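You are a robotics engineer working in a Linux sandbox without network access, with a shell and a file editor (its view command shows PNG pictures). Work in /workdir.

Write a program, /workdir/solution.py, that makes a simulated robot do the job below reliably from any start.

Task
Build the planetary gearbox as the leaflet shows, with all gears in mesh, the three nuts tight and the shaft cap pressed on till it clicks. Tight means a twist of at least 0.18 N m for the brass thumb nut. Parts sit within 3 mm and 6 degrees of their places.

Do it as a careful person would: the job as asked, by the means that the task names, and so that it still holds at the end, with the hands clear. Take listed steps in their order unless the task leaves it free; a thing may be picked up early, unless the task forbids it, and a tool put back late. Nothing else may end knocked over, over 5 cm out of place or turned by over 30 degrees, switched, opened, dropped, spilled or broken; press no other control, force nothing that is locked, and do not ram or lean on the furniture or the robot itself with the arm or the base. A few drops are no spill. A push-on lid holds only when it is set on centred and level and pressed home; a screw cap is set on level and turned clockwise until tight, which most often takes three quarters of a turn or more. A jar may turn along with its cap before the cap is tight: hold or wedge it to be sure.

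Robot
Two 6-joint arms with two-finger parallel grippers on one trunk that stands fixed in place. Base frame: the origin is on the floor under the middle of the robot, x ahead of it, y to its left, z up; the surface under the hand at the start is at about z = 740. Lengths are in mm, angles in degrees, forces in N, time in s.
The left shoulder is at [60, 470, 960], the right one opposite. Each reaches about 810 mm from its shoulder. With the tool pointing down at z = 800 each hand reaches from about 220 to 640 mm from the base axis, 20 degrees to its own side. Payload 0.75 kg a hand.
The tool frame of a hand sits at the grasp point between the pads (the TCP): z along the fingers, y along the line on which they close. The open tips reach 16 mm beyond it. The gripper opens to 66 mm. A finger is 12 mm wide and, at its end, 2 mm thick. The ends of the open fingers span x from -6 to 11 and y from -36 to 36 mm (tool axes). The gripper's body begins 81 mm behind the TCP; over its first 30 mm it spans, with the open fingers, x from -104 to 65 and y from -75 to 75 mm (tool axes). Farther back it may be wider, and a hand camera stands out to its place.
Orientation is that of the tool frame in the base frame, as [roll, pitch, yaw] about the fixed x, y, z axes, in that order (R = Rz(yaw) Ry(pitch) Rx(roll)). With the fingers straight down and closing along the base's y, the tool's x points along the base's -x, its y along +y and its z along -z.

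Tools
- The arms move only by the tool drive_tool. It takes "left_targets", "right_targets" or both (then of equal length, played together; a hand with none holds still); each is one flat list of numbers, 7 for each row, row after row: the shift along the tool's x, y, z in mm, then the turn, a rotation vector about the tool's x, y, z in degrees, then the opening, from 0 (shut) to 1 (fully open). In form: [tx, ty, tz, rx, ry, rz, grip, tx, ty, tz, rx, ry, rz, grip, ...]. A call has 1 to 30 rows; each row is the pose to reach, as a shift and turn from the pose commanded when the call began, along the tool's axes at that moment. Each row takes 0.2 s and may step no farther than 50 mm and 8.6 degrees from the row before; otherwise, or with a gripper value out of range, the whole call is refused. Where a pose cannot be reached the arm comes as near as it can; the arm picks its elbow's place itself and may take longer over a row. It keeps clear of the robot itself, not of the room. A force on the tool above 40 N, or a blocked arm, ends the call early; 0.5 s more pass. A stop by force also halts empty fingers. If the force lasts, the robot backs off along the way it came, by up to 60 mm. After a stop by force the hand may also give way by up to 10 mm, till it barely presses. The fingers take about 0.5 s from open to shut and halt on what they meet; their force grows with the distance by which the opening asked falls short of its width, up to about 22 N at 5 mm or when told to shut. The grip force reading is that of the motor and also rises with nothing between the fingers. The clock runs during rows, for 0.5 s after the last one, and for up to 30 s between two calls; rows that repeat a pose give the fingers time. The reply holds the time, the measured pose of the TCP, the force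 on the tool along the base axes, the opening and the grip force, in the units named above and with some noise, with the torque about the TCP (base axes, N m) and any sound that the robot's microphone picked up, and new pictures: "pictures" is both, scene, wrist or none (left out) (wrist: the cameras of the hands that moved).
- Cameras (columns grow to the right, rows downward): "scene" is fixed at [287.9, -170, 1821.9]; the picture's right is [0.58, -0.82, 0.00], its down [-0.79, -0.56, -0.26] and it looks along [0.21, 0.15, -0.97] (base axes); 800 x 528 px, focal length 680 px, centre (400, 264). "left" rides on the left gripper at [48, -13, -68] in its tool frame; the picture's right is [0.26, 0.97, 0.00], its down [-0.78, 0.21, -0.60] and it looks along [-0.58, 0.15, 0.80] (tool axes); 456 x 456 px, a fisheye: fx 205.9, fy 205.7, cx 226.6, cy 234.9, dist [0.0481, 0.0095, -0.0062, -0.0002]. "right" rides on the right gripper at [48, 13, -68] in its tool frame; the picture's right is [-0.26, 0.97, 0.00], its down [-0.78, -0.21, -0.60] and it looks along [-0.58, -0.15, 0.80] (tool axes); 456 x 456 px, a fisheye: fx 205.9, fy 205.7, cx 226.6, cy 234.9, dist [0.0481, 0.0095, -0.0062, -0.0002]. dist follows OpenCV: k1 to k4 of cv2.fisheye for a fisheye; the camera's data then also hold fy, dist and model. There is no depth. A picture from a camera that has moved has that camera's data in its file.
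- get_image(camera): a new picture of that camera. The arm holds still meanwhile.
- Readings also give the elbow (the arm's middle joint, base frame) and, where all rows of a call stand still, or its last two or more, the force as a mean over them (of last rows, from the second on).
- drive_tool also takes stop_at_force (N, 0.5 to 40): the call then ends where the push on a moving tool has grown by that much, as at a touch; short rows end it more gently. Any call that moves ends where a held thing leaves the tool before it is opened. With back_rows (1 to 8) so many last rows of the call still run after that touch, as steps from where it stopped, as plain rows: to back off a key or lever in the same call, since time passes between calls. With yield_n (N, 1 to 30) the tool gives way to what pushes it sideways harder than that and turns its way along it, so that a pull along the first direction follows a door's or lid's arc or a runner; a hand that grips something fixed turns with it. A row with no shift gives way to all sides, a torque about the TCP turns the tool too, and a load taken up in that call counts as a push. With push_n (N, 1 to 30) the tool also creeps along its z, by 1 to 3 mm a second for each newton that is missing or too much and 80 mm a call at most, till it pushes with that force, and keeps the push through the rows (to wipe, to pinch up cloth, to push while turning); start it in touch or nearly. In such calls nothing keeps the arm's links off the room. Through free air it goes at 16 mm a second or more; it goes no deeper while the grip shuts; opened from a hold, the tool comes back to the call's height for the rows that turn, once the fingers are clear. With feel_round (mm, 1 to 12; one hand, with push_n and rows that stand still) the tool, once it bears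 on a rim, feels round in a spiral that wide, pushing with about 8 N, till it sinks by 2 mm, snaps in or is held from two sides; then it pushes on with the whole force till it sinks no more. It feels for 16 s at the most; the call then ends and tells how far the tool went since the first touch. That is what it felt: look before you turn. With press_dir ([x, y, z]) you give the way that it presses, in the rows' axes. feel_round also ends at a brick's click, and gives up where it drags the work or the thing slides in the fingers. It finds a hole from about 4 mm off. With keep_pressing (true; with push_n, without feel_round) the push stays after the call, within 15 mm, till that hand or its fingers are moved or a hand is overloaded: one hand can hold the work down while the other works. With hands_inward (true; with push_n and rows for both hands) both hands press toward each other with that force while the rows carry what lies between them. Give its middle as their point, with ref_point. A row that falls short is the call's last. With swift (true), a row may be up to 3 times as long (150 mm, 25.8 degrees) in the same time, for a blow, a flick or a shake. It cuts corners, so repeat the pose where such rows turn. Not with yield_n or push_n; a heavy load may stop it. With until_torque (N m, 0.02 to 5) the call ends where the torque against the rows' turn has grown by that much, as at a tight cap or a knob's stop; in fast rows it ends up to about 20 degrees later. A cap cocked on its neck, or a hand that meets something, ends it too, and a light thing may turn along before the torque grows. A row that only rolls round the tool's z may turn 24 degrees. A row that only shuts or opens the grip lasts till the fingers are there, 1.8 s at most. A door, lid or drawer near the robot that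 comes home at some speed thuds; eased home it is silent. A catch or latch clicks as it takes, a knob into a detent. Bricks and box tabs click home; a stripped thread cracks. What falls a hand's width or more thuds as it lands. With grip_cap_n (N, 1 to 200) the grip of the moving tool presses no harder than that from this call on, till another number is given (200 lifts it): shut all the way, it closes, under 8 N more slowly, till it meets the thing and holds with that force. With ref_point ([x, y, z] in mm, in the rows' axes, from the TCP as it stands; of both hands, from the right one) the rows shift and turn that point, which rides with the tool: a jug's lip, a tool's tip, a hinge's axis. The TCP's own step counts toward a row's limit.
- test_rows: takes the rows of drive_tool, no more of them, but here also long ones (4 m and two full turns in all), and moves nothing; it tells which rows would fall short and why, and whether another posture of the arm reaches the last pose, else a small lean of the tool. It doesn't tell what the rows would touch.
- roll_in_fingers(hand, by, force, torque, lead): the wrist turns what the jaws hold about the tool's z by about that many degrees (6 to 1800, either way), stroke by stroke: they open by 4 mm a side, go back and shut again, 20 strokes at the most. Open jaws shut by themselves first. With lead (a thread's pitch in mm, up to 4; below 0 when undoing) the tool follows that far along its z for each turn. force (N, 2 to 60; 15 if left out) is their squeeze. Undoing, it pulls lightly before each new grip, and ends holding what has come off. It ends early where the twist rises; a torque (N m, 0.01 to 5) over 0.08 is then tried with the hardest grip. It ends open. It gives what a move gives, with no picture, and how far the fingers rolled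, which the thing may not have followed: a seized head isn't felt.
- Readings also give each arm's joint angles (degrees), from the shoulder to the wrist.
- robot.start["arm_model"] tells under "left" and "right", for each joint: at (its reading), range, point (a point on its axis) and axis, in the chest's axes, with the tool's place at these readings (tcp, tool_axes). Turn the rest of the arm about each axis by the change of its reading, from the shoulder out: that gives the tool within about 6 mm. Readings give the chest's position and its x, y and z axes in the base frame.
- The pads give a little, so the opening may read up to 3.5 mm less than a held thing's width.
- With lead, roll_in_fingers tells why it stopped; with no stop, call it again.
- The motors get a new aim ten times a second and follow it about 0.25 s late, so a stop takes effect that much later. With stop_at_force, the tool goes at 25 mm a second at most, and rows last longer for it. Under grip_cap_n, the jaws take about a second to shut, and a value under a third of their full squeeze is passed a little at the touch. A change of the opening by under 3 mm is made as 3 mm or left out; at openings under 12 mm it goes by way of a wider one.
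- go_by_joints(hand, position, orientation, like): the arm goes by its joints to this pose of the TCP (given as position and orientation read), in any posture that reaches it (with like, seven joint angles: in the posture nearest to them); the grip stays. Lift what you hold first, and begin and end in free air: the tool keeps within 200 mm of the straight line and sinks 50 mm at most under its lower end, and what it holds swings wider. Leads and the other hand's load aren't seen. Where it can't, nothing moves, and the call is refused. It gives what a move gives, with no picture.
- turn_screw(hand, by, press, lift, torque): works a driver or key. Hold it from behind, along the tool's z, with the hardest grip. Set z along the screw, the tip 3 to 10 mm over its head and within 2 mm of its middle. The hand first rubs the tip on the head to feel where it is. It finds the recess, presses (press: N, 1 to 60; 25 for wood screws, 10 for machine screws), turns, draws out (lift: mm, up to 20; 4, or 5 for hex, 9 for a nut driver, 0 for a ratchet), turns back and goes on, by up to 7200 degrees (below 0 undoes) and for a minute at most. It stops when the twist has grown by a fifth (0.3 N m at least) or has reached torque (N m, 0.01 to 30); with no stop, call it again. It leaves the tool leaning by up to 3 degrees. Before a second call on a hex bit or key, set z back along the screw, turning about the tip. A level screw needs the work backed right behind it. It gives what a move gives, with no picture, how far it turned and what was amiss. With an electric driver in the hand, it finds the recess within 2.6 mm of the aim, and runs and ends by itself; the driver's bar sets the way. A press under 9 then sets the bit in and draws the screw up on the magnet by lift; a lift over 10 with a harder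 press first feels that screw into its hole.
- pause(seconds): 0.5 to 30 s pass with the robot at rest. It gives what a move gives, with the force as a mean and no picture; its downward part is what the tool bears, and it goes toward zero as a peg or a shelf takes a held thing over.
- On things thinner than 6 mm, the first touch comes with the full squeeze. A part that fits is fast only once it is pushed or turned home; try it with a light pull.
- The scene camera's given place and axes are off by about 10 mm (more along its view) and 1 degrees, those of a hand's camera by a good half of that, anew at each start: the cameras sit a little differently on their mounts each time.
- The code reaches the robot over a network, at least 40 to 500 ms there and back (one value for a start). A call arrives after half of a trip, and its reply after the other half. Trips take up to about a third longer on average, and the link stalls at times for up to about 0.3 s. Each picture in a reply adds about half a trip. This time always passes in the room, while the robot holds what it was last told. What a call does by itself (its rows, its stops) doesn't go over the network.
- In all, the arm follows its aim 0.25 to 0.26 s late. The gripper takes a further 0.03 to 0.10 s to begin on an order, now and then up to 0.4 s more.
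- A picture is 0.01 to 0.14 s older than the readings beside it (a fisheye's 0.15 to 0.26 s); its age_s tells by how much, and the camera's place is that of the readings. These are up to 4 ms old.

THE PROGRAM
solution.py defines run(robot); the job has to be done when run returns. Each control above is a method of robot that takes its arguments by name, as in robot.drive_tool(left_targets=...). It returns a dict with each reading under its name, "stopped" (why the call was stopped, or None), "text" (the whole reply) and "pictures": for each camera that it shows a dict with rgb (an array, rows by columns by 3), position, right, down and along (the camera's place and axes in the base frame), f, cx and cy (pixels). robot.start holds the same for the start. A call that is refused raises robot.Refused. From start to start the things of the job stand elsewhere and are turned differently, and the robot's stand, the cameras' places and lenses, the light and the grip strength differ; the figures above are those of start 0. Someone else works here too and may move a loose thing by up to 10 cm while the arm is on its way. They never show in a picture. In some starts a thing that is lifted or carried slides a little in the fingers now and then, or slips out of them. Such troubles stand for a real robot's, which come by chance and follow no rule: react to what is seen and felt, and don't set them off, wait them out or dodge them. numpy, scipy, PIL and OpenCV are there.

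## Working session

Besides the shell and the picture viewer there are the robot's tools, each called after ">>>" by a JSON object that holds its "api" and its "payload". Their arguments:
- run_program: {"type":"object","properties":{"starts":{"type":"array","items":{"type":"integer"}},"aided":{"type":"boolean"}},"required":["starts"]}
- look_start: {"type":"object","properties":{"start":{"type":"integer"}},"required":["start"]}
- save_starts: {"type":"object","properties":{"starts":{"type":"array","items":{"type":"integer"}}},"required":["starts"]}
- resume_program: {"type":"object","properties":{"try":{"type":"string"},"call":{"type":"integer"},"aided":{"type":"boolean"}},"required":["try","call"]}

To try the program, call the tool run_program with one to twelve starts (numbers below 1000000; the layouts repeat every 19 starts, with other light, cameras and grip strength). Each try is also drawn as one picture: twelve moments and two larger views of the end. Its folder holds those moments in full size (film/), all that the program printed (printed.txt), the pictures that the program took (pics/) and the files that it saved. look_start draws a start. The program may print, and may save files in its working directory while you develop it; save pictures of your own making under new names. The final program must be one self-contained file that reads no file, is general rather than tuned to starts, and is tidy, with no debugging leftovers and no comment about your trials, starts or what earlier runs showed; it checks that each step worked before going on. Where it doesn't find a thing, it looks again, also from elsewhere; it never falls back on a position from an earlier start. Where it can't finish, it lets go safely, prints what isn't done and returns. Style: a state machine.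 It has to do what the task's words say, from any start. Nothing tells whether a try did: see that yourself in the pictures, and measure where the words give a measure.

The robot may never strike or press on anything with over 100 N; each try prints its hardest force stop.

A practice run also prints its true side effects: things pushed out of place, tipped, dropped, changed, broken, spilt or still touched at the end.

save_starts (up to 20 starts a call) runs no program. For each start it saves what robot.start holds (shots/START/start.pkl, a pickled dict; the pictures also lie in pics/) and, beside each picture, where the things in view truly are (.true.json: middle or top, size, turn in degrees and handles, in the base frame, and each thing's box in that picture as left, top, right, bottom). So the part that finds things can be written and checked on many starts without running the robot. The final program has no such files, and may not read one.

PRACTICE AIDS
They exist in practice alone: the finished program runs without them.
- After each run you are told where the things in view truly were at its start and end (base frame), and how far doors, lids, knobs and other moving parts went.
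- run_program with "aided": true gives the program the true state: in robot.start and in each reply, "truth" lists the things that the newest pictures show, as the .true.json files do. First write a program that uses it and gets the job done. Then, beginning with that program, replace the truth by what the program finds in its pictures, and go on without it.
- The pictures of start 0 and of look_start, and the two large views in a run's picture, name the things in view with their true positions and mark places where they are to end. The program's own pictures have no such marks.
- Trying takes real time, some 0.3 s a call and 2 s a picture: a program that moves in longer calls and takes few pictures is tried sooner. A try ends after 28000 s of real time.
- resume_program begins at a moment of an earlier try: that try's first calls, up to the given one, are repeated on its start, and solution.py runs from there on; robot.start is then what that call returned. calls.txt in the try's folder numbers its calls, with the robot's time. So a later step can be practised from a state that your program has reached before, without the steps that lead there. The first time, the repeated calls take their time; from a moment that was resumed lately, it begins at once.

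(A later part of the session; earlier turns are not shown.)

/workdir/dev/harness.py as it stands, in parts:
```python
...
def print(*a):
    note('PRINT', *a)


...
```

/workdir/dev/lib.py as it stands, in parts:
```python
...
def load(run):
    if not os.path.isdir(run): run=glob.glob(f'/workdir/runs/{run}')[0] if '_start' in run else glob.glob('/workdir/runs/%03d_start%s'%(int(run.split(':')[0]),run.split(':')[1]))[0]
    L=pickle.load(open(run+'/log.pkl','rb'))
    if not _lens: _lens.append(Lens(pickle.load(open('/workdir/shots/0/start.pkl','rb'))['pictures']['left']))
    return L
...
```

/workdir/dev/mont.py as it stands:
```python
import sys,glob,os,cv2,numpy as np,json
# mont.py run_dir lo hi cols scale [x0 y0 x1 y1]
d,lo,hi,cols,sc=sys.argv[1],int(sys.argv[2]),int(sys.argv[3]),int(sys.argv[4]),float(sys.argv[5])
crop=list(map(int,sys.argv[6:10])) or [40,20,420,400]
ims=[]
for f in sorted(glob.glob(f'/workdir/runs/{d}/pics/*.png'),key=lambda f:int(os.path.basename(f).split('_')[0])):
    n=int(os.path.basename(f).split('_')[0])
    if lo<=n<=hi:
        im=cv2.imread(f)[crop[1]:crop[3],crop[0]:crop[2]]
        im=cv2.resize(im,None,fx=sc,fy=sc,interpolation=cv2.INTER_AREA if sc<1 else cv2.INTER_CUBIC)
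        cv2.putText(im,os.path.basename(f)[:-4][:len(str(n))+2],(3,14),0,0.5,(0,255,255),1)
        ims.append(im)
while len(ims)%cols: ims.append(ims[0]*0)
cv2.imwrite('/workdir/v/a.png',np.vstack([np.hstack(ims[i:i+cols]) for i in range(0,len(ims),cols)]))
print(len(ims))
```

View /workdir/v/a.png

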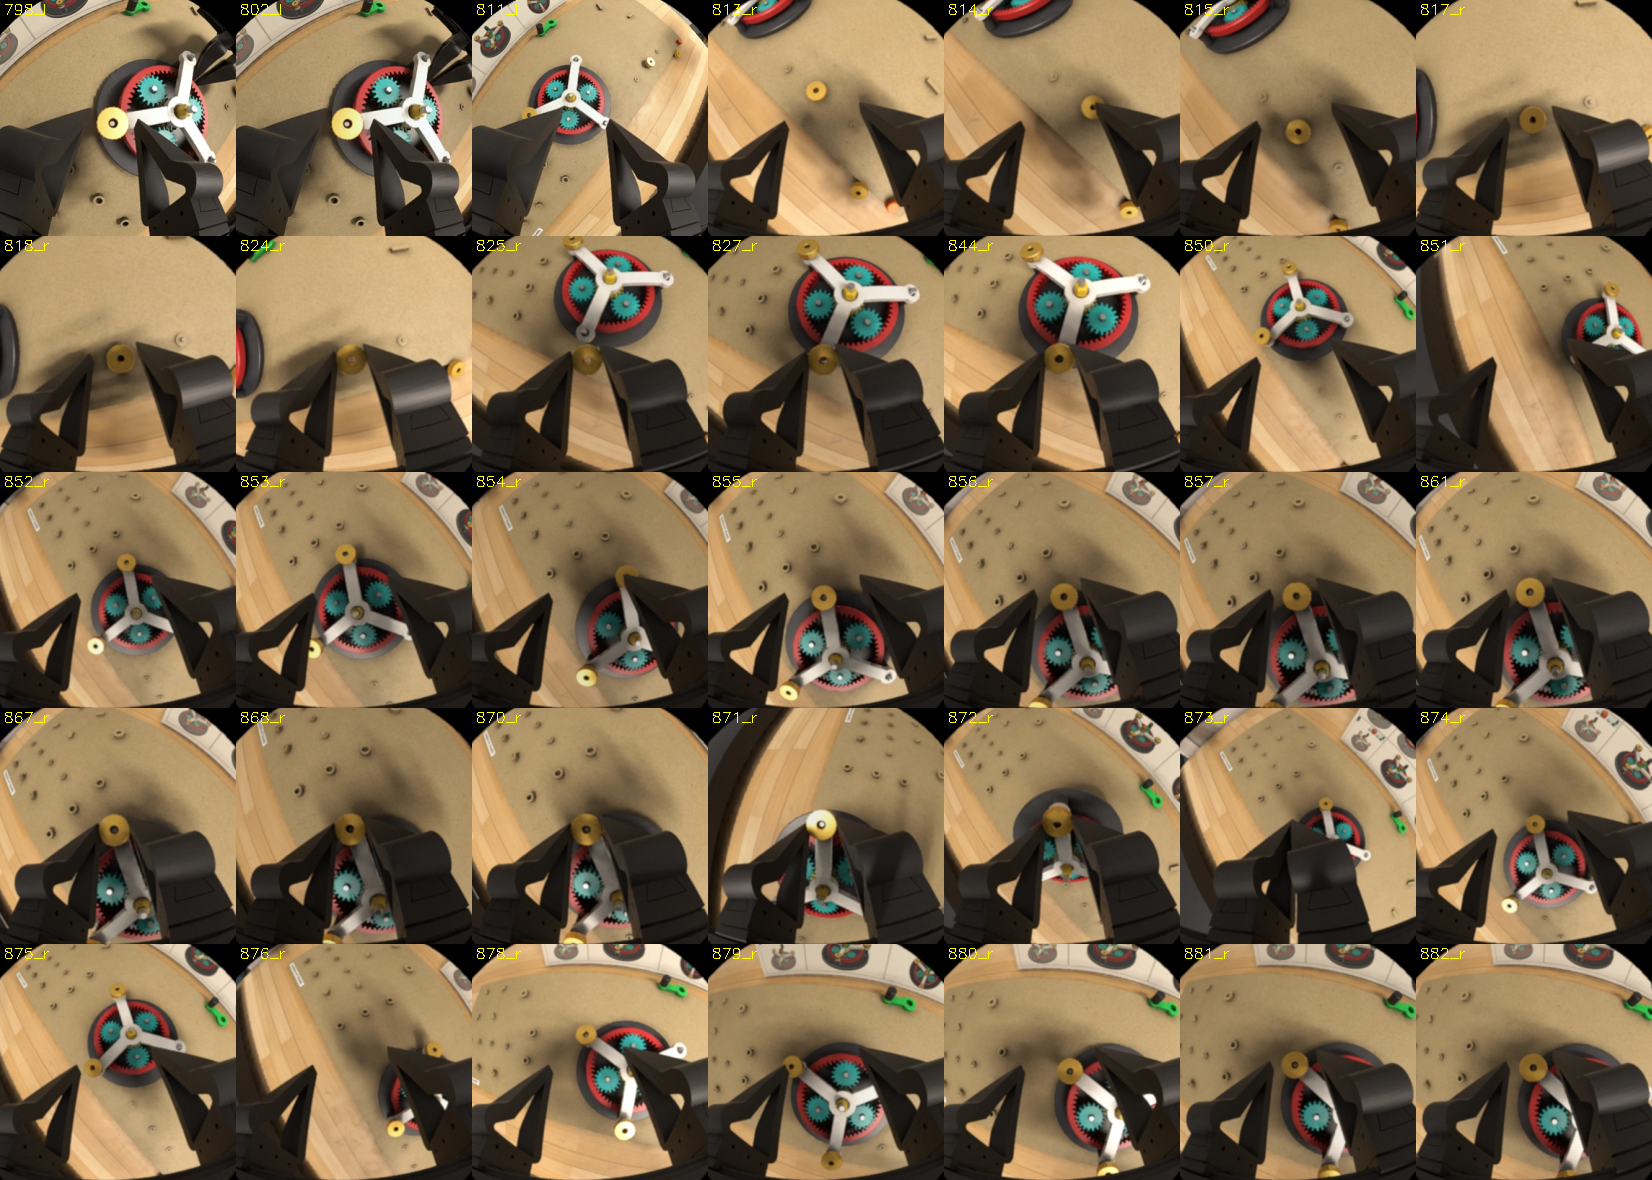

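```bash
cd /workdir && for s in 1019 1020 1022 1023; do echo $s; ls runs/063_start$s/pics | grep png | sed 's/\..*//; s/_left/l/; s/_right/r/' | sort -n | tail -n +170 | tr '\n' ' '; echo; done
```

```text
1019
526l 527l 528l 529l 535l 536l 538l 584l 585l 586l 593r 594r 595r 596r 597r 604r 605r 607r 635r 636r 637r 640r 641r 642r 643r 644r 649r 650r 664l 665l 666l 667l 668l 672l 681l 682l 684l 701l 702l 703l 704l 713l 725l 734l 742l 750l 758l 767l 775l 783l 791l 799l 808l 816l 824l 832l 837l 841l 849l 853l 857l 866l 870l 874l 882l 891l 899l 907l 915l 919l 927l 928l 937l 948l 952l 956l 962l 965r 966r 967r 968r 969r 975r 976r 978r 995r 996r 997r 999r 1009r 1021r 1029r 1037r 1045r 1053r 1061r 1070r 1078r 1086r 1094r 1102r 1110r 1119r 1127r 1135r 1143r 1151r 1159r 1164r 1168r 1172r 1176r 1180r 1187r 1188r 1189r 1190r 1193r 1194r 1201r 1204r 1205r 1206r 1207r 1208r 1209r 1210r 1211r 1218r 1219r 1221r 1237r 1238r 1239r 1240r 1241r 1248r 1249r 1251r 1267r 1268r 1269r 1270r 1272r 1278r 1284r 1285r 1287r 1300r 1301r 1302r 1303r 1304r 1309r 1310r 1312r 1324r 1325r 1326r 1327r 1328r 1335r 1336r 1338r 1355r 1356r 1357r 1358r 1359r 1366r 1367r 1370r 1381r 1382r 1383r 1384r 1385r 1393r 1394r 1396r 1408r 1409r 1410r 1411r 1412r 1417r 1418r 1420r 1432r 1433r 1434r 1435r 1436r 1440r 1441r 1443r 1460r 1461r 1462r 1463r 1467r 1468r 1469r 1470r 1471r 1472r 1473r 1474r 1475r 1476r 1477r 1478r 1479r 1480r 1485r 1486r 1488r 1499r 1500r 1501r 1502r 1503r 1508r 1514r 1515r 1517r 1529r 1530r 1531r 
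1020
515l 531l 532l 533l 538r 539r 540r 541r 542r 549r 550r 552r 610r 611r 612r 613r 614r 615r 620l 621l 622l 626r 627r 632r 639r 640r 655l 656l 657l 658l 659l 667l 668l 674r 675r 676r 681l 682l 683l 685l 686l 687l 689l 690l 691l 692l 693l 694l 697l 698l 699l 700l 701l 702l 703l 704l 705l 706l 707l 708l 710r 711r 712r 713r 714r 715r 716r 717r 718r 721l 722l 723l 724l 725l 726l 727l 728l 729l 730l 731l 732l 733l 734l 735l 736l 737l 738l 739l 740l 741l 743r 744r 745r 746r 747r 749r 750r 751r 752r 756l 757l 758l 762r 763r 764r 766l 767l 768l 769l 770l 772l 773l 774l 775l 777r 778r 779r 780r 781r 782r 783r 784r 785r 787l 788l 789l 790l 793l 794l 795l 796l 797l 798l 800l 801l 802l 803l 804l 805l 806l 807l 808l 810r 811r 812r 813r 814r 815r 816r 817r 818r 822l 823l 824l 829r 830r 831r 833l 834l 835l 836l 837l 838l 839l 840l 841l 843r 844r 845r 846r 847r 848r 849r 850r 851r 854l 856l 857l 859l 860l 861l 862l 863l 864l 865l 866l 867l 868l 869l 870l 872r 873r 874r 875r 876r 877r 878r 879r 880r 882l 883l 884l 885l 886l 888l 889l 890l 891l 892l 893l 894l 895l 896l 897l 899r 900r 901r 902r 903r 904r 905r 906r 907r 911l 912l 913l 917r 919r 920r 922l 923l 924l 925l 926l 927l 928l 929l 930l 932r 933r 934r 935r 936r 937r 938r 939r 940r 944l 945l 946l 951r 952r 953r 955l 956l 957l 958l 
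1022
592l 594l 598r 599r 600r 601r 602r 609r 610r 612r 630r 631r 632r 636l 637l 638l 639l 640l 643l 650l 651l 654l 671l 672l 673l 675l 683l 700l 708l 716l 725l 733l 741l 749l 758l 766l 774l 782l 791l 799l 807l 816l 823l 824l 833l 848l 853l 857l 861l 865l 869l 876l 878r 879r 880r 882r 883r 889r 890r 892r 904r 905r 906r 910l 920l 934l 942l 950l 958l 967l 975l 983l 991l 999l 1008l 1016l 1024l 1032l 1041l 1045l 1049l 1053l 1057l 1061l 1069l 1072r 1073r 1074r 1076r 1077r 1078r 1080r 1081r 1082r 1083r 1084r 1091r 1092r 1094r 1115r 1116r 1117r 1120r 1129r 1143r 1151r 1159r 1167r 1175r 1184r 1192r 1200r 1208r 1216r 1224r 1232r 1240r 1249r 1253r 1257r 1261r 1265r 1269r 1273r 1279r 1280r 1282r 1283r 1284r 1285r 1290r 1291r 1301l 1302l 1303l 1304l 1305l 1312l 1313l 1315l 1356l 1357l 1358l 1360r 1361r 1362r 1363r 1364r 1371r 1372r 1374r 1393r 1394r 1395r 
1023
596r 597r 600l 601l 602l 603l 605l 611l 612l 614l 631l 632l 633l 640r 641r 642r 643r 644r 651r 653r 667l 668l 669l 670l 671l 676l 677l 679l 694l 695l 696l 698l 700l 701l 702l 703l 710l 711l 713l 730l 731l 732l 734l 744l 756l 764l 772l 781l 789l 797l 805l 814l 822l 830l 838l 847l 855l 863l 871l 876l 880l 884l 888l 893l 897l 906l 909r 910r 911r 917l 918l 919l 924r 925r 932r 933r 935r 951r 952r 953r 959l 967l 981l 989l 998l 1006l 1014l 1022l 1030l 1038l 1047l 1055l 1063l 1071l 1079l 1088l 1091l 1100l 1116l 1127l 1129l 1138l 1164l 1166l 1176l 1188l 1196l 1206l 1208l 1218l 1229l 1233l 1237l 1245l 1250l 1254l 1262l 1270l 1274l 1278l 1282l 1287l 1295l 1304l 1307r 1308r 1309r 1310r 1311r 1317r 1318r 1334l 1335l 1336l 1337l 1338l 1345l 1346l 1348l 1361l 1362l 1363l 1366r 1374r 1393r 1401r 1409r 1418r 1426r 1434r 1442r 1450r 1458r 1466r 1474r 1482r 1491r 1499r 1507r 1515r 1523r 1531r 1539r 1547r 1555r 1563r 1572r 1580r 1588r 1596r 1600r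 1604r 1608r 1612r 1616r 1621r 1625r 1629r 1633r 1641r 1642r 1643r 1644r 1645r 1646r 1651r 1652r 1663l 1664l 1665l 1666l 1667l 1673l 1681l 1683l 1685l 1725l 1726l 1727l 1732r 1733r 1734r 1735r 1736r 1743r 1744r 1746r 1758r 1759r 1760r 
```

View /workdir/runs/063_start1020/film.png

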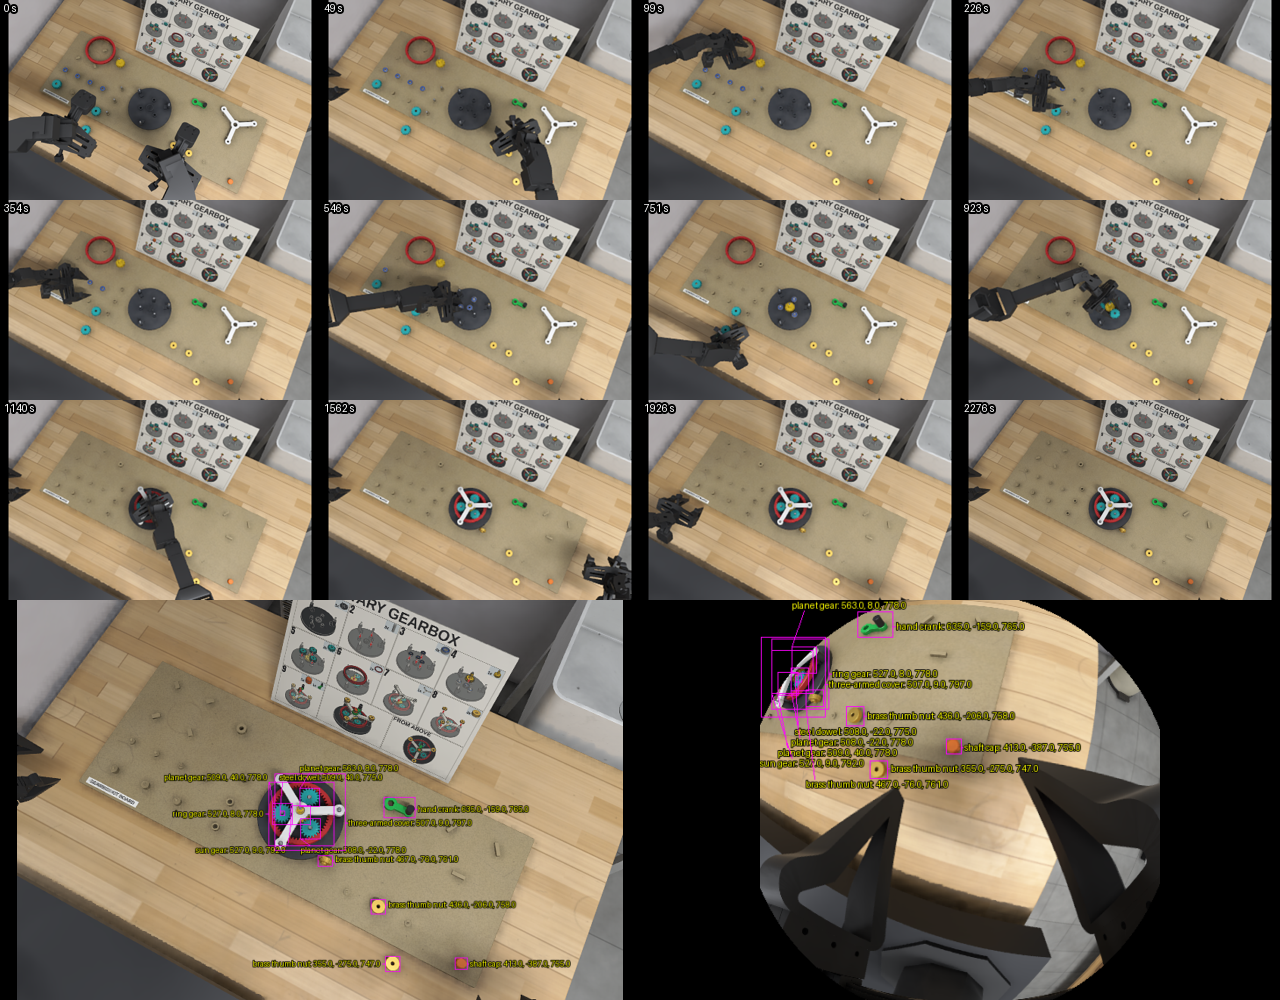

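```bash
cd /workdir && python3 dev/mont.py 063_start1020 626 704 7 0.62 && cp v/a.png v/b.png && python3 dev/mont.py 063_start1019 1187 1303 7 0.62
```

```text
35
42
```

View /workdir/v/b.png

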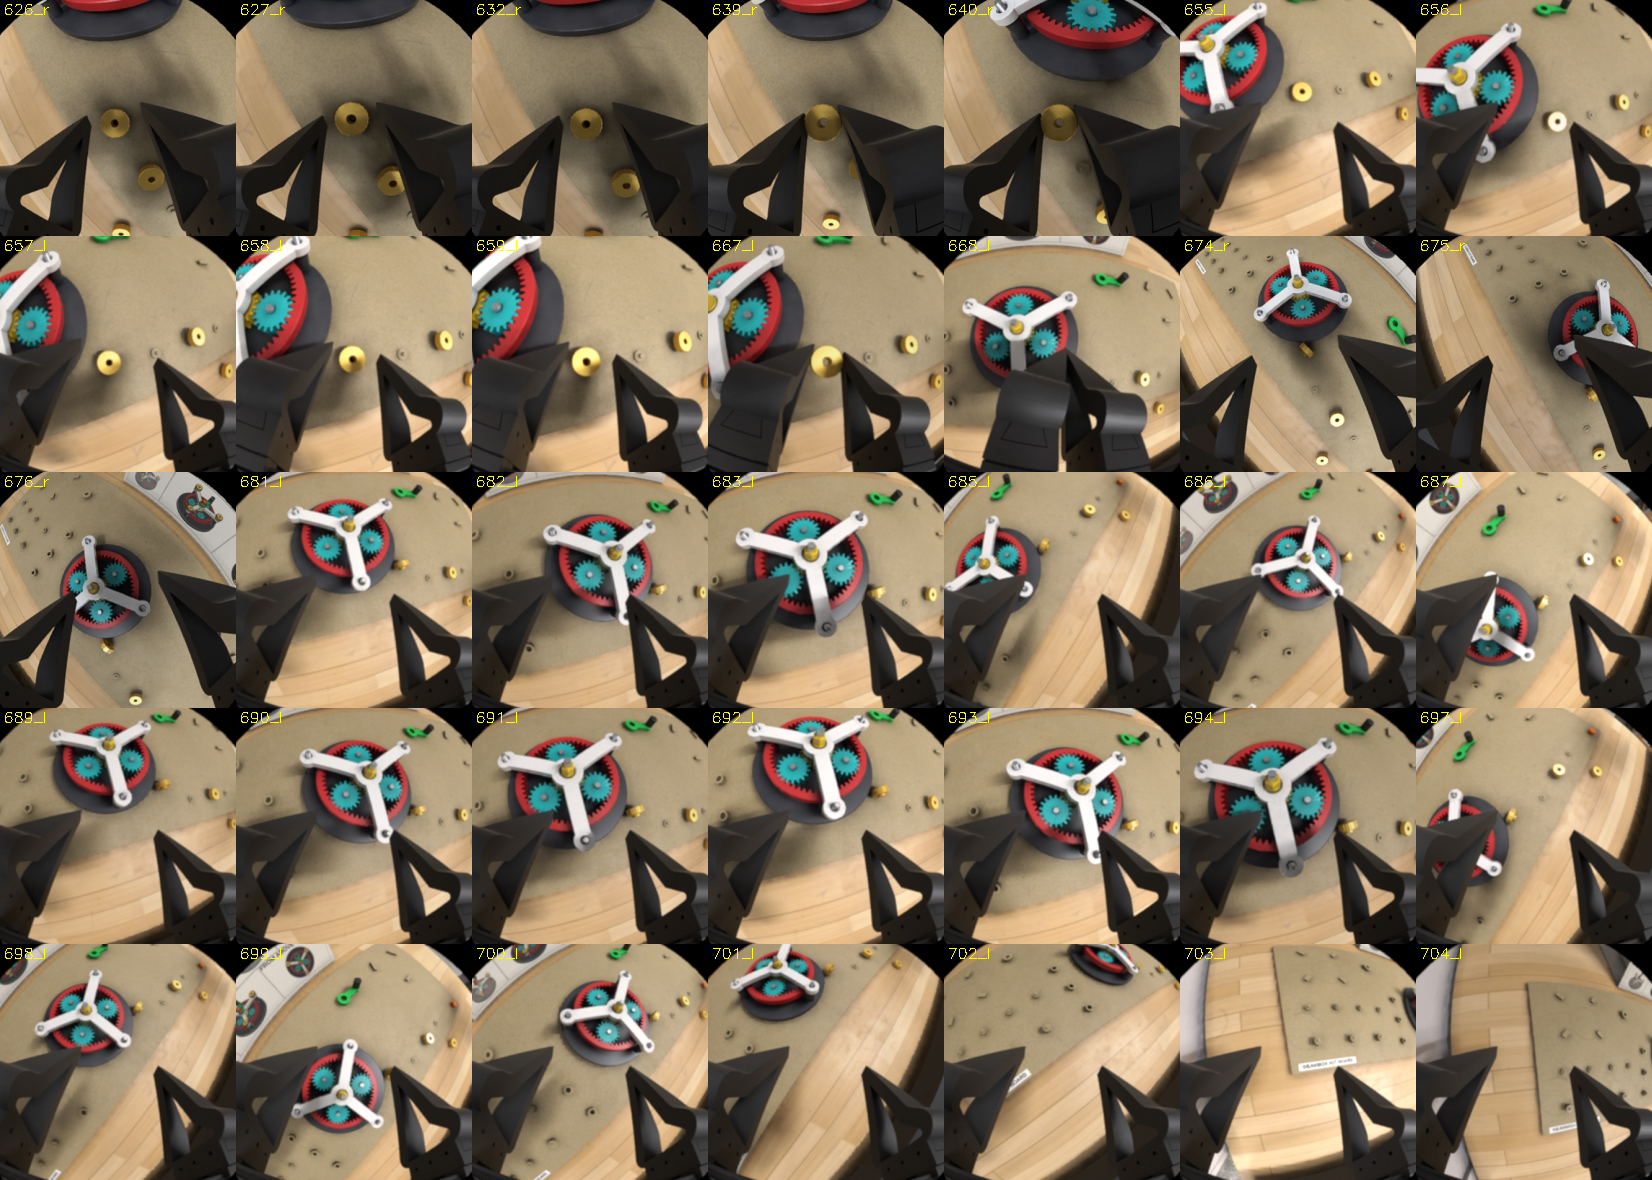

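View /workdir/v/a.png

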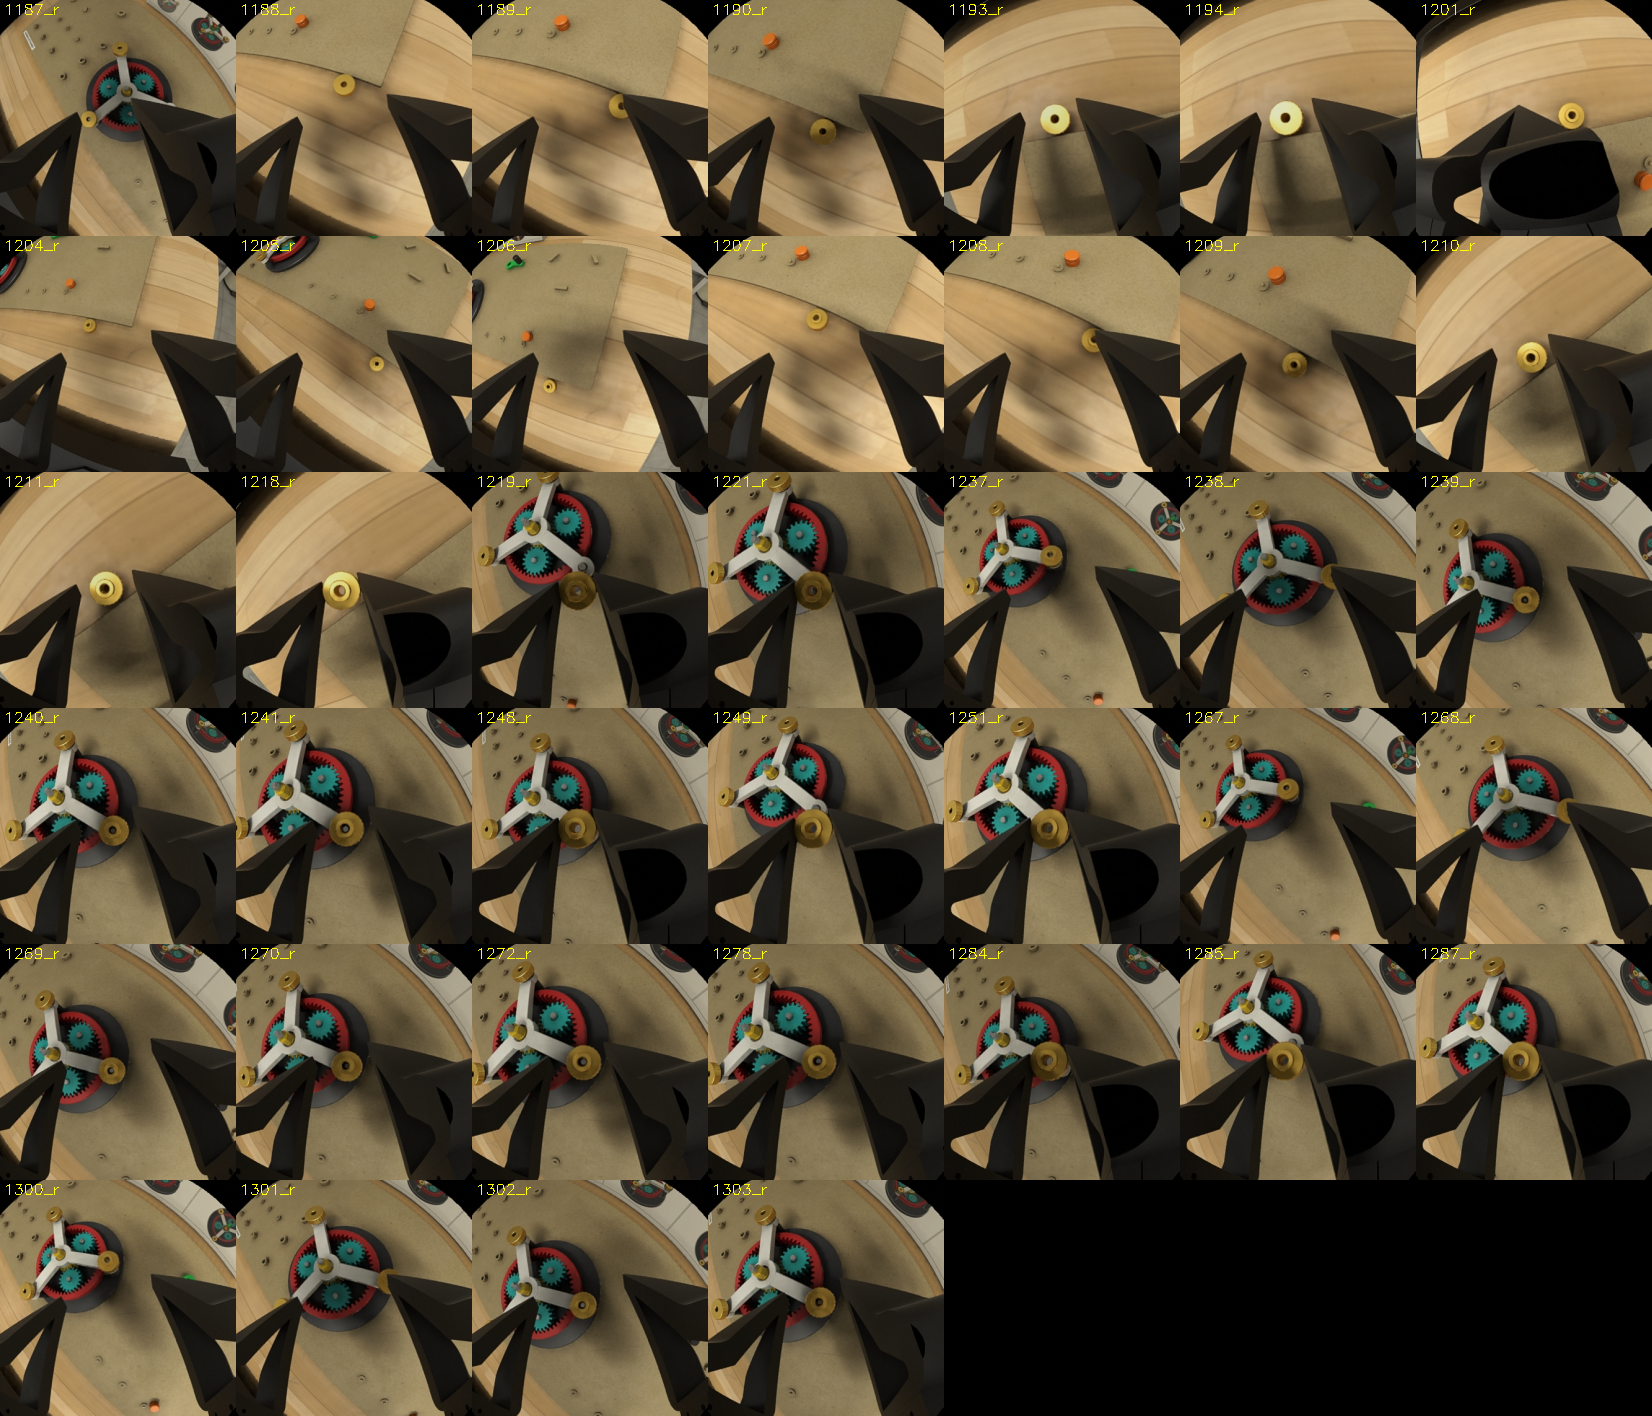

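```bash
cd /workdir && python3 - <<'E'
import cv2,numpy as np
L=[('1019','1194_right',240,212),('1019','1211_right',210,207),('1019','1218_right',209,213),('1019','1210_right',225,215),('1019','1207_right',214,153),('1019','1208_right',282,187),('1019','1209_right',223,225),('1019','1237_right',210,155),
('1020','674_right',245,203),('1020','676_right',213,302),('1020','690_left',333,185),('1020','693_left',320,200),('1020','694_left',307,208),('1020','692_left',280,155),('1020','682_left',330,197),('1020','697_left',193,195)]
ims=[cv2.resize(cv2.imread(f'runs/063_start{s}/pics/{n}.png')[y-40:y+40,x-40:x+40],None,fx=2.6,fy=2.6,interpolation=cv2.INTER_CUBIC) for s,n,x,y in L]
cv2.imwrite('v/a.png',np.vstack([np.hstack(ims[:8]),np.hstack(ims[8:])]))
E
grep -h -B0 "PRINT.*\(left the tool\|slipped out\)" runs/05[0-9]_*/notes.txt runs/06[0-2]_*/notes.txt | awk '{$1="";print}' | sed 's/row [0-9]*//; s/(.*hand)//' | sort | uniq -c; cat dev/off.py; cat dev/x60.py
```

```text
     25 
      6  PRINT bearing: stopped in  : the held thing left the tool
      2  PRINT cover: stopped in  : the held thing left the tool
      2  PRINT crank: stopped in  : the held thing left the tool
     15  PRINT nut: stopped in  : the held thing left the tool
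      1  PRINT ring gear: stopped in  : the held thing left the tool
import sys,pickle,time,glob,os
sys.path.insert(0,'/workdir/dev')
for f in sorted(glob.glob('/workdir/src/[a-z]_*.py'))+['/workdir/dev/harness.py']: exec(compile(open(f).read(),f,'exec'))
exec(open('/workdir/dev/lib.py').read().split("'exec'))\n",1)[1])
exec(open('/workdir/dev/sv.py').read().split("\n",1)[1])
def rundir(run): return glob.glob('/workdir/runs/%03d_start%s'%(int(run.split(':')[0]),run.split(':')[1]))[0]
def cps(run): return sorted(glob.glob(rundir(run)+'/cp_*'),key=lambda f:int(f.split('cp_')[1].split('_')[0]))
def cp(run,n): return restore(glob.glob(rundir(run)+'/cp_%s*'%(n if isinstance(n,str) else '%d_'%n))[0],None)
def flushnotes():
    print('\n'.join(NOTES)); NOTES.clear()
print=_print
STOP_AT = 2
MAX_SETBACKS = 9
def main(robot):
    job = Job(robot)
    real = Job.hover
    done = set()
    def hover(self):
        if self.step in done:
            return real(self)
        done.add(self.step)
        hand, carry, work = self.hand, self.carry, self.work
        share = (0.0, 0.15, 0.3, 0.45, 0.6, 0.75)[(int(abs(self.robot.start['left_position'][0]) * 10) + 2 * self.step + self.step % 2) % 6]
        there = raised(carry.goal @ inverse(carry.held), 35)
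        goal = hand.tool_at((1 - share) * hand.joints + share * hand.joints_for(there))
        hand.peek(goal @ pose(axes=turn(np.array([6.0, 0, 0]))), work.drums(self.part), self.load)
        note('DROP', share, (hand.tool @ carry.held)[:3, 3])
        hand.grip(25)
        hand.grip(0)
        raise Trouble('dropped on purpose')
    hover.__name__ = 'hover'
    Job.hover = hover
    return job.run(job.calibrate)
```

View /workdir/v/a.png

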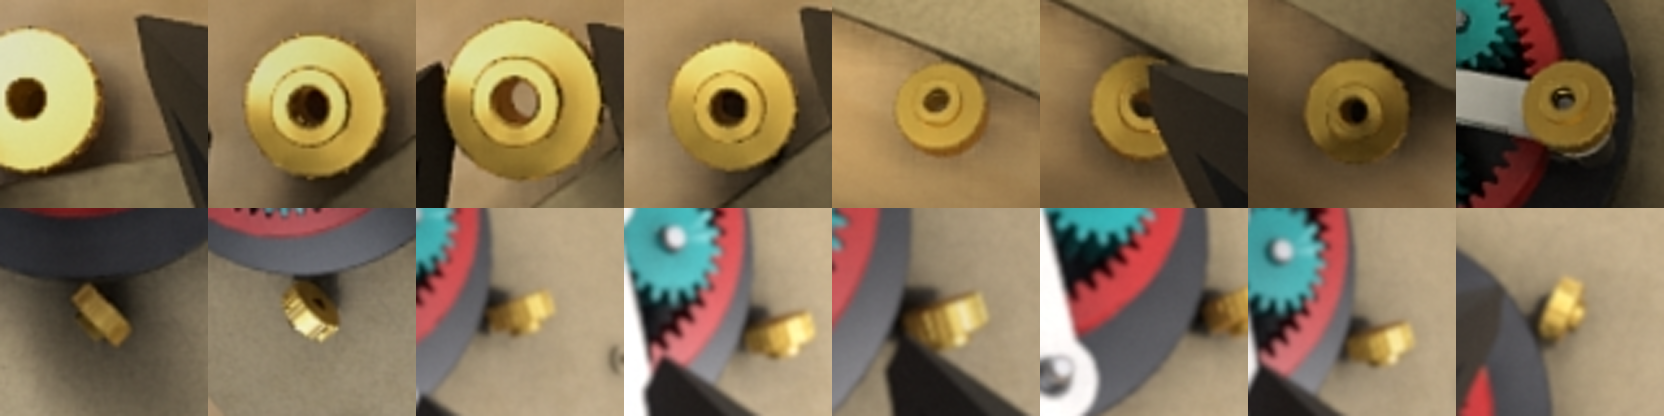

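```bash
cd /workdir && for f in runs/05[0-9]_*/notes.txt runs/06[0-2]_*/notes.txt; do awk -v f=$f '/==/{st=$3" "$4" "$5} /PRINT.*(left the tool|slipped out)/{print f, $1, st, $3,$4,$5,$6,$7,$8, "| prev:", substr(prev,1,90)} {prev=$0}' $f; done | sed 's/runs.//; s/.notes.txt//'; grep -n "def .*cmd\|Hand(" dev/lib.py | head; grep -h -A12 "PRINT nut: stopped" runs/061_start1007/notes.txt | cut -c1-170 | head -40
```

```text
050_start1 502 take 11 left ring gear: stopped in row 3 | prev:  500   gripped 0.3 10.6
055_start41 671 take 15 right nut: stopped in row 1 (right | prev:  669   gripped 0.09 24.6
055_start50 284 hover 6 left bearing: stopped in row 9 (left | prev:  283 == hover 6 left t 504.6
057_start56 541 hover 12 right cover: stopped in row 5 (right | prev:  540 == hover 12 right t 1187.5
057_start56 1023 tighten 14 left nut: stopped in row 5 (left | prev: 1021   stroke [-0.7 -0.6  0. ] [-0.4  0.6  0. ] 24.6 0.22 17.8 [ 1.2 -1.5  2.5] [-0.6 -4.3
057_start56 1056 tighten 14 left nut: stopped in row 5 (left | prev: 1054   stroke [-0.2  1.2 -0.4] [ 1.3 -0.4  0.2] 24.6 0.1 19.3 [ 3.2 -0.5  0.3] [ 1.4 -2.  
057_start56 1116 tighten 14 left nut: stopped in row 5 (left | prev: 1115   nut [-81.2    6.12  57.1 ] 0.87 82
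057_start56 1210 tighten 14 left nut: stopped in row 5 (left | prev: 1209   nut [-82.65   7.56  57.22] 0.93 87
057_start57 1138 tighten 15 right nut: stopped in row 5 (right | prev: 1136   stroke [-0.5  0.2 -0.5] [ 1.7 -0.8 -0.3] 24.8 0.25 18.4 [-2.1  1.5  2.1] [-0.3 -0.5
057_start57 1212 tighten 15 right nut: stopped in row 23 (right | prev: 1210   stroke [-0.4 -0.9 -0.5] [ 0.8 -1.8 -0.3] 24.4 0.33 20.3 [-1.2  0.4  1.3] [ 0.4 -1.7
057_start57 1262 tighten 15 right nut: stopped in row 5 (right | prev: 1261   nut [ 11.4  -82.27  57.21] 0.96 90
057_start60 1237 take 16 right crank: stopped in row 3 (right | prev: 1235   gripped 0.26 26.2
057_start68 780 tighten 13 left nut: stopped in row 29 (left | prev:  778   stroke [ 0.4 -1.8  0.8] [-0.8  0.6 -0.5] 24.7 0.21 17.7 [-3.1 -1.8 -1.5] [-3.3 -2.9
057_start73 1192 tighten 14 left nut: stopped in row 5 (left | prev: 1191   nut [-72.65   3.94  57.93] 0.9 85
058_start109 185 hover 4 left bearing: stopped in row 10 (left | prev:  184 == hover 4 left t 319.3
058_start109 203 hover 4 left bearing: stopped in row 9 (left | prev:  202 == hover 4 left t 355.9
058_start109 1104 take 16 left crank: stopped in row 2 (left | prev: 1102   gripped 0.69 23.6
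058_start44 178 insert 3 left bearing: stopped in row 3 (left | prev:  176   lowered to 0.8 owed 2.7: 3.1(0.2 0.0) 2.1(-0.5 0.8) 0.8(-0.2 1.0)
058_start74 754 tighten 13 left nut: stopped in row 5 (left | prev:  753   nut [31.23 65.65 58.63] 0.93 87
058_start74 796 tighten 13 left nut: stopped in row 19 (left | prev:  794   stroke [ 1.4 -0.5  0.8] [ 0.4 -1.2 -0.1] 24.6 0.15 17.5 [-2.4  3.6 -1.7] [-3.5  2.1
058_start74 836 tighten 13 left nut: stopped in row 21 (left | prev:  834   stroke [-0.5  0.3  1. ] [ 0.3 -1.   0.8] 24.6 0.13 19.6 [-0.1  0.8  2.1] [-1.7 -0.7
061_start1007 606 insert 13 left nut: stopped in row 1 (left | prev:  598 == insert 13 left t 1197.3
061_start1007 633 find_base 13 left nut: stopped in row 7 (left | prev:  632 == find_base 13 left t 1250.0
061_start1008 366 insert 6 left bearing: stopped in row 7 (left | prev:  347 == insert 6 left t 730.1
061_start1008 689 take 12 right cover: stopped in row 3 (right | prev:  687   gripped -0.26 15.0
061_start1010 181 insert 3 left bearing: stopped in row 4 (left | prev:  179   lowered to 2.6 owed 4.4: 6.0(0.3 0.1) 4.5(-0.1 0.4) 4.9(-0.7 1.1) 4.5(-0.2 0.9) 2.8
 606 PRINT nut: stopped in row 1 (left hand): the held thing left the tool
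 606 !! stopped in row 1 (left hand): the held thing left the tool
 606 == recover 13 left t 1204.5
 608 == search 13 left t 1207.0
 611   search 0.51@34,63n 0.37@38,61n 0.27@22,35n
 611 == locate 13 left t 1213.2
 615   sighted nut 0.66 [34.89 61.92 57.06]
 615   measured [34.8  63.42 62.7 ] lean 0.0 yaw 0.0 0.97 257
 615 == take 13 left t 1228.7
 615   carry left 2.31  [35. 65. 64.] lean 37 width 26 [-47.  50.  64.  40.  44. 120.] [-49.  54.  56.  42.  54. 110.]
 616   near [-0.   -0.18 -0.28  0.04] 1.0 94 tool [-1.26 -2.61 25.63]
 617   near [-0.   -0.2   0.29  0.03] 0.98 92 tool [-0.91  0.73 11.72]
 622   beside -2.72
--
 633 PRINT nut: stopped in row 7 (left hand): the held thing left the tool
 633 !! stopped in row 7 (left hand): the held thing left the tool
 633 == recover 13 left t 1252.5
 633 == search 13 left t 1252.5
 637   search 0.60@16,77n 0.46@14,77n 0.28@32,-52n
 637 == locate 13 left t 1265.9
 641   sighted nut 0.63 [16.89 75.92 57.06]
 641   measured [15.89 77.04 63.14] lean 0.0 yaw 0.0 0.94 244
 641 == take 13 left t 1281.5
 641   carry left 5.37  [35. 65. 64.] lean 37 width 26 [-28.  61.  43. -34.  74. -88.] [ -38.   45.   74.   -9.   27. -158.]
 643   near [0.   0.86 1.15 0.01] 0.9 85 tool [ 1.05  1.58 22.76]
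 644   near [ 0.    0.2  -0.11  0.03] 0.85 80 tool [ 0.2   0.14 11.16]
 650   beside -1.04
```

```bash
cd /workdir && python3 - <<'E'
import pickle
L=pickle.load(open('runs/061_start1007/log.pkl','rb'))
for e in L:
    if e['kind']=='call' and (603<=e['n']<=608 or 631<=e['n']<=634):
        r=e['r']; print(e['n'],r['left_position'],r['left_finger_gap'],r['left_grasp_force'],r['left_force'],r['stopped'], e['k'].get('left_targets',[0])[-1])
L=pickle.load(open('runs/057_start57/log.pkl','rb'))
for e in L:
    if e['kind']=='call' and (1136<=e['n']<=1139):
        r=e['r']; print(e['n'],r['right_position'],r['right_finger_gap'],r['right_grasp_force'],r['right_force'],r['stopped'], e['k'].get('right_targets',[0])[-1])
E
grep -B3 -A3 "^ 606 PRINT" runs/061_start1007/notes.txt | cut -c1-220; cat dev/lib.py | head -40; cat dev/sv.py | head -30
```

```text
603 [541.1, 80.3, 826.0] 24.5 32.1 [-4.5, 2.9, 0.8] None 0.0
604 [540.9, 80.4, 825.4] 24.5 32.0 [-4.6, 3.1, 1.0] None 0.0
605 [540.5, 80.5, 822.6] 24.5 31.9 [-5.2, 2.5, 2.8] None 0.0
606 [545.8, 81.3, 829.1] 0.0 24.3 [-1.6, 0.7, 0.9] stopped in row 1 (left hand): the held thing left the tool; the commanded pose is now the measured one 0.0
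607 [545.9, 81.8, 829.1] 6.1 0.2 [-2.0, 1.6, 0.8] None 0.10606060606060606
608 [546.2, 82.4, 860.1] 6.1 0.0 [-0.7, 0.8, -2.6] None 0.10606060606060606
631 [545.5, 71.5, 834.7] 24.5 31.8 [4.7, -5.5, -14.1] None 0.0
632 [526.7, 63.4, 863.6] 24.8 31.9 [-4.6, 4.6, -10.3] None 0.0
633 [527.0, 67.1, 888.5] 0.0 25.3 [-1.8, 3.1, -0.3] stopped in row 7 (left hand): the held thing left the tool; the commanded pose is now the measured one 0.0
634 [465.1, 32.4, 882.0] 66.0 0.1 [7.5, -5.9, -0.4] None 1.0
1136 [548.7, -50.9, 825.1] 24.8 32.7 [-5.0, -8.5, 0.7] None 0.0
1137 [548.9, -55.0, 827.9] 38.8 0.1 [-4.7, -5.5, 0.8] None 0.5909090909090909
1138 [555.9, -54.2, 832.4] 0.0 25.8 [6.4, 7.4, 2.8] stopped in row 5 (right hand): the held thing left the tool; the commanded pose is now the measured one 0.0
1139 [556.0, -54.2, 832.4] 0.0 25.6 [7.0, 8.3, 2.4] None 0
 598   in hand [ -1.03  -0.25   0.13   3.66 -10.18   0.76] 0.77 71
 598   base [ 0.05 -0.15 -0.53 -3.11 -0.08 -0.14] 0.85 271
 598 == insert 13 left t 1197.3
 606 PRINT nut: stopped in row 1 (left hand): the held thing left the tool
 606 !! stopped in row 1 (left hand): the held thing left the tool
 606 == recover 13 left t 1204.5
 608 == search 13 left t 1207.0
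import sys,pickle,time,glob,os
sys.path.insert(0,'/workdir/dev')
for f in sorted(glob.glob('/workdir/src/[a-y]_*.py')): exec(compile(open(f).read(),f,'exec'))
from mont import mont
np.set_printoptions(precision=2,suppress=True,linewidth=200)
def rpy(o): return Rotation.from_euler('xyz',o,degrees=True).as_matrix()
def campose(p): return pose(p['position'],Rotation.from_matrix(np.array([p[k] for k in ('right','down','along')]).T).as_matrix())
SHO={'left':np.array([60,470,960.]),'right':np.array([60,-470,960.])}
def old_shots(run,side):
    L=pickle.load(open(run+'/log.pkl','rb'))
    E=[e for e in L if e['kind']=='pic' and e['side']==side and e['cam']==side]
    C=[inverse(pose(e['r'][side+'_position'],rpy(e['r'][side+'_orientation'])))@campose(e['pic']) for e in E]
    M=pose(np.mean([c[:3,3] for c in C],0),Rotation.from_matrix([c[:3,:3] for c in C]).mean().as_matrix())
    lens=Lens(E[0]['pic']); S=[]
    for e in E:
        s=Shot(e['pic']['rgb'],lens,backward(shifted(campose(e['pic'])@inverse(M),-SHO[side])),e['r'][side+'_finger_gap']); s.read=campose(e['pic'])@inverse(M); s.e=e; S.append(s)
    return S,M
def draw(shot,items=(),scale=2,crop=None,gam=.65,mask=False,text=''):
    """items: list of point arrays (world) or (shape,frame)"""
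    im=(255*(np.clip(shot.rgb[...,::-1],0,255)/255)**gam).astype(np.uint8)
    if mask: im[(shot.free>0)&(shot.free<1.5)]=(255,0,255)
    x0,y0,x1,y1=(0,0,456,456)
    if crop is not None:
        c=shot.pixels(np.array(crop[0],float)).round().astype(int); h=crop[1]; c=np.clip(c,h,456-h); x0,y0,x1,y1=c[0]-h,c[1]-h,c[0]+h,c[1]+h
    im=cv2.resize(im[y0:y1,x0:x1],None,fx=scale,fy=scale,interpolation=cv2.INTER_CUBIC)
    cols=[(0,0,255),(0,255,0),(255,0,255),(0,255,255),(255,255,0)]
    for k,it in enumerate(items):
        P=apply(it[1],edges_in_view(shot,*it)[:,:3]) if isinstance(it,tuple) else np.atleast_2d(it)
        for u in shot.pixels(P):
            p=((u-(x0,y0)+.5)*scale-.5); cv2.circle(im,(int(p[0]*8),int(p[1]*8)),7,cols[k%5],-1,cv2.LINE_AA,3)
    cv2.putText(im,str(text),(4,14),0,.5,(0,255,255),1)
    return im
_lens=[]
def load(run):
    if not os.path.isdir(run): run=glob.glob(f'/workdir/runs/{run}')[0] if '_start' in run else glob.glob('/workdir/runs/%03d_start%s'%(int(run.split(':')[0]),run.split(':')[1]))[0]
    L=pickle.load(open(run+'/log.pkl','rb'))
    if not _lens: _lens.append(Lens(pickle.load(open('/workdir/shots/0/start.pkl','rb'))['pictures']['left']))
    return L
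def as_shot(e):
    s=Shot(cv2.imdecode(e['jpg'],1),_lens[0],e['joints'],e['gap']); s.locate(e['camera'],e['mount']); s.n=e['n']; s.e=e; s.side=e['side']; s.marks=[]; return s
from lib import *
RUNS=['46:%d'%k for k in (19,17,1,5,6,27,30,35,15)]
def survey_shots(run):
    return [as_shot(e) for e in load(run) if e['kind']=='shot' and e.get('tag')=='survey']
def all_truth(run):
    T={}
    for e in load(run):
        t=e.get('truth') if e['kind']!='call' else e['r'].get('truth')
        if t:
            for th in (t['things'] if isinstance(t,dict) else t): T[(th['name'],)+tuple(np.round(th['centre']))]=th
    return list(T.values())
OFF={1:(50,0),4:(50,0),5:(0,100),7:(0,100),11:(0,100),14:(0,100),16:(0,100),6:(50,-50)}
def origin(run): return np.array([525,10,758.])+np.r_[OFF.get(int(run.split(':')[1])%19,(0,0)),0]
NAMES={'dowel':DOWEL,'planet':PLANET,'bearing':BEARING,'sun':SUN,'ring gear':RING,'cover':COVER,'crank':CRANK,'nut':NUT,'cap':CAP}
def true_parts(run):
    O=origin(run); out=[]
    for t in all_truth(run):
        k=[v for n,v in NAMES.items() if n in t['name']]
        if not k: continue
        k=k[0]; top=np.array(t['centre'],float)-O
        top[2]+={DOWEL:15,PLANET:7,BEARING:3.5,SUN:-9,RING:7,COVER:5,CRANK:-8.5,NUT:7,CAP:7.5}[k]
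        if k is COVER: top[0]+=19
        if k is CRANK: top-=16.5*toward(t['yaw'])
        out.append((k,top,t['tilt']))
    return out
```

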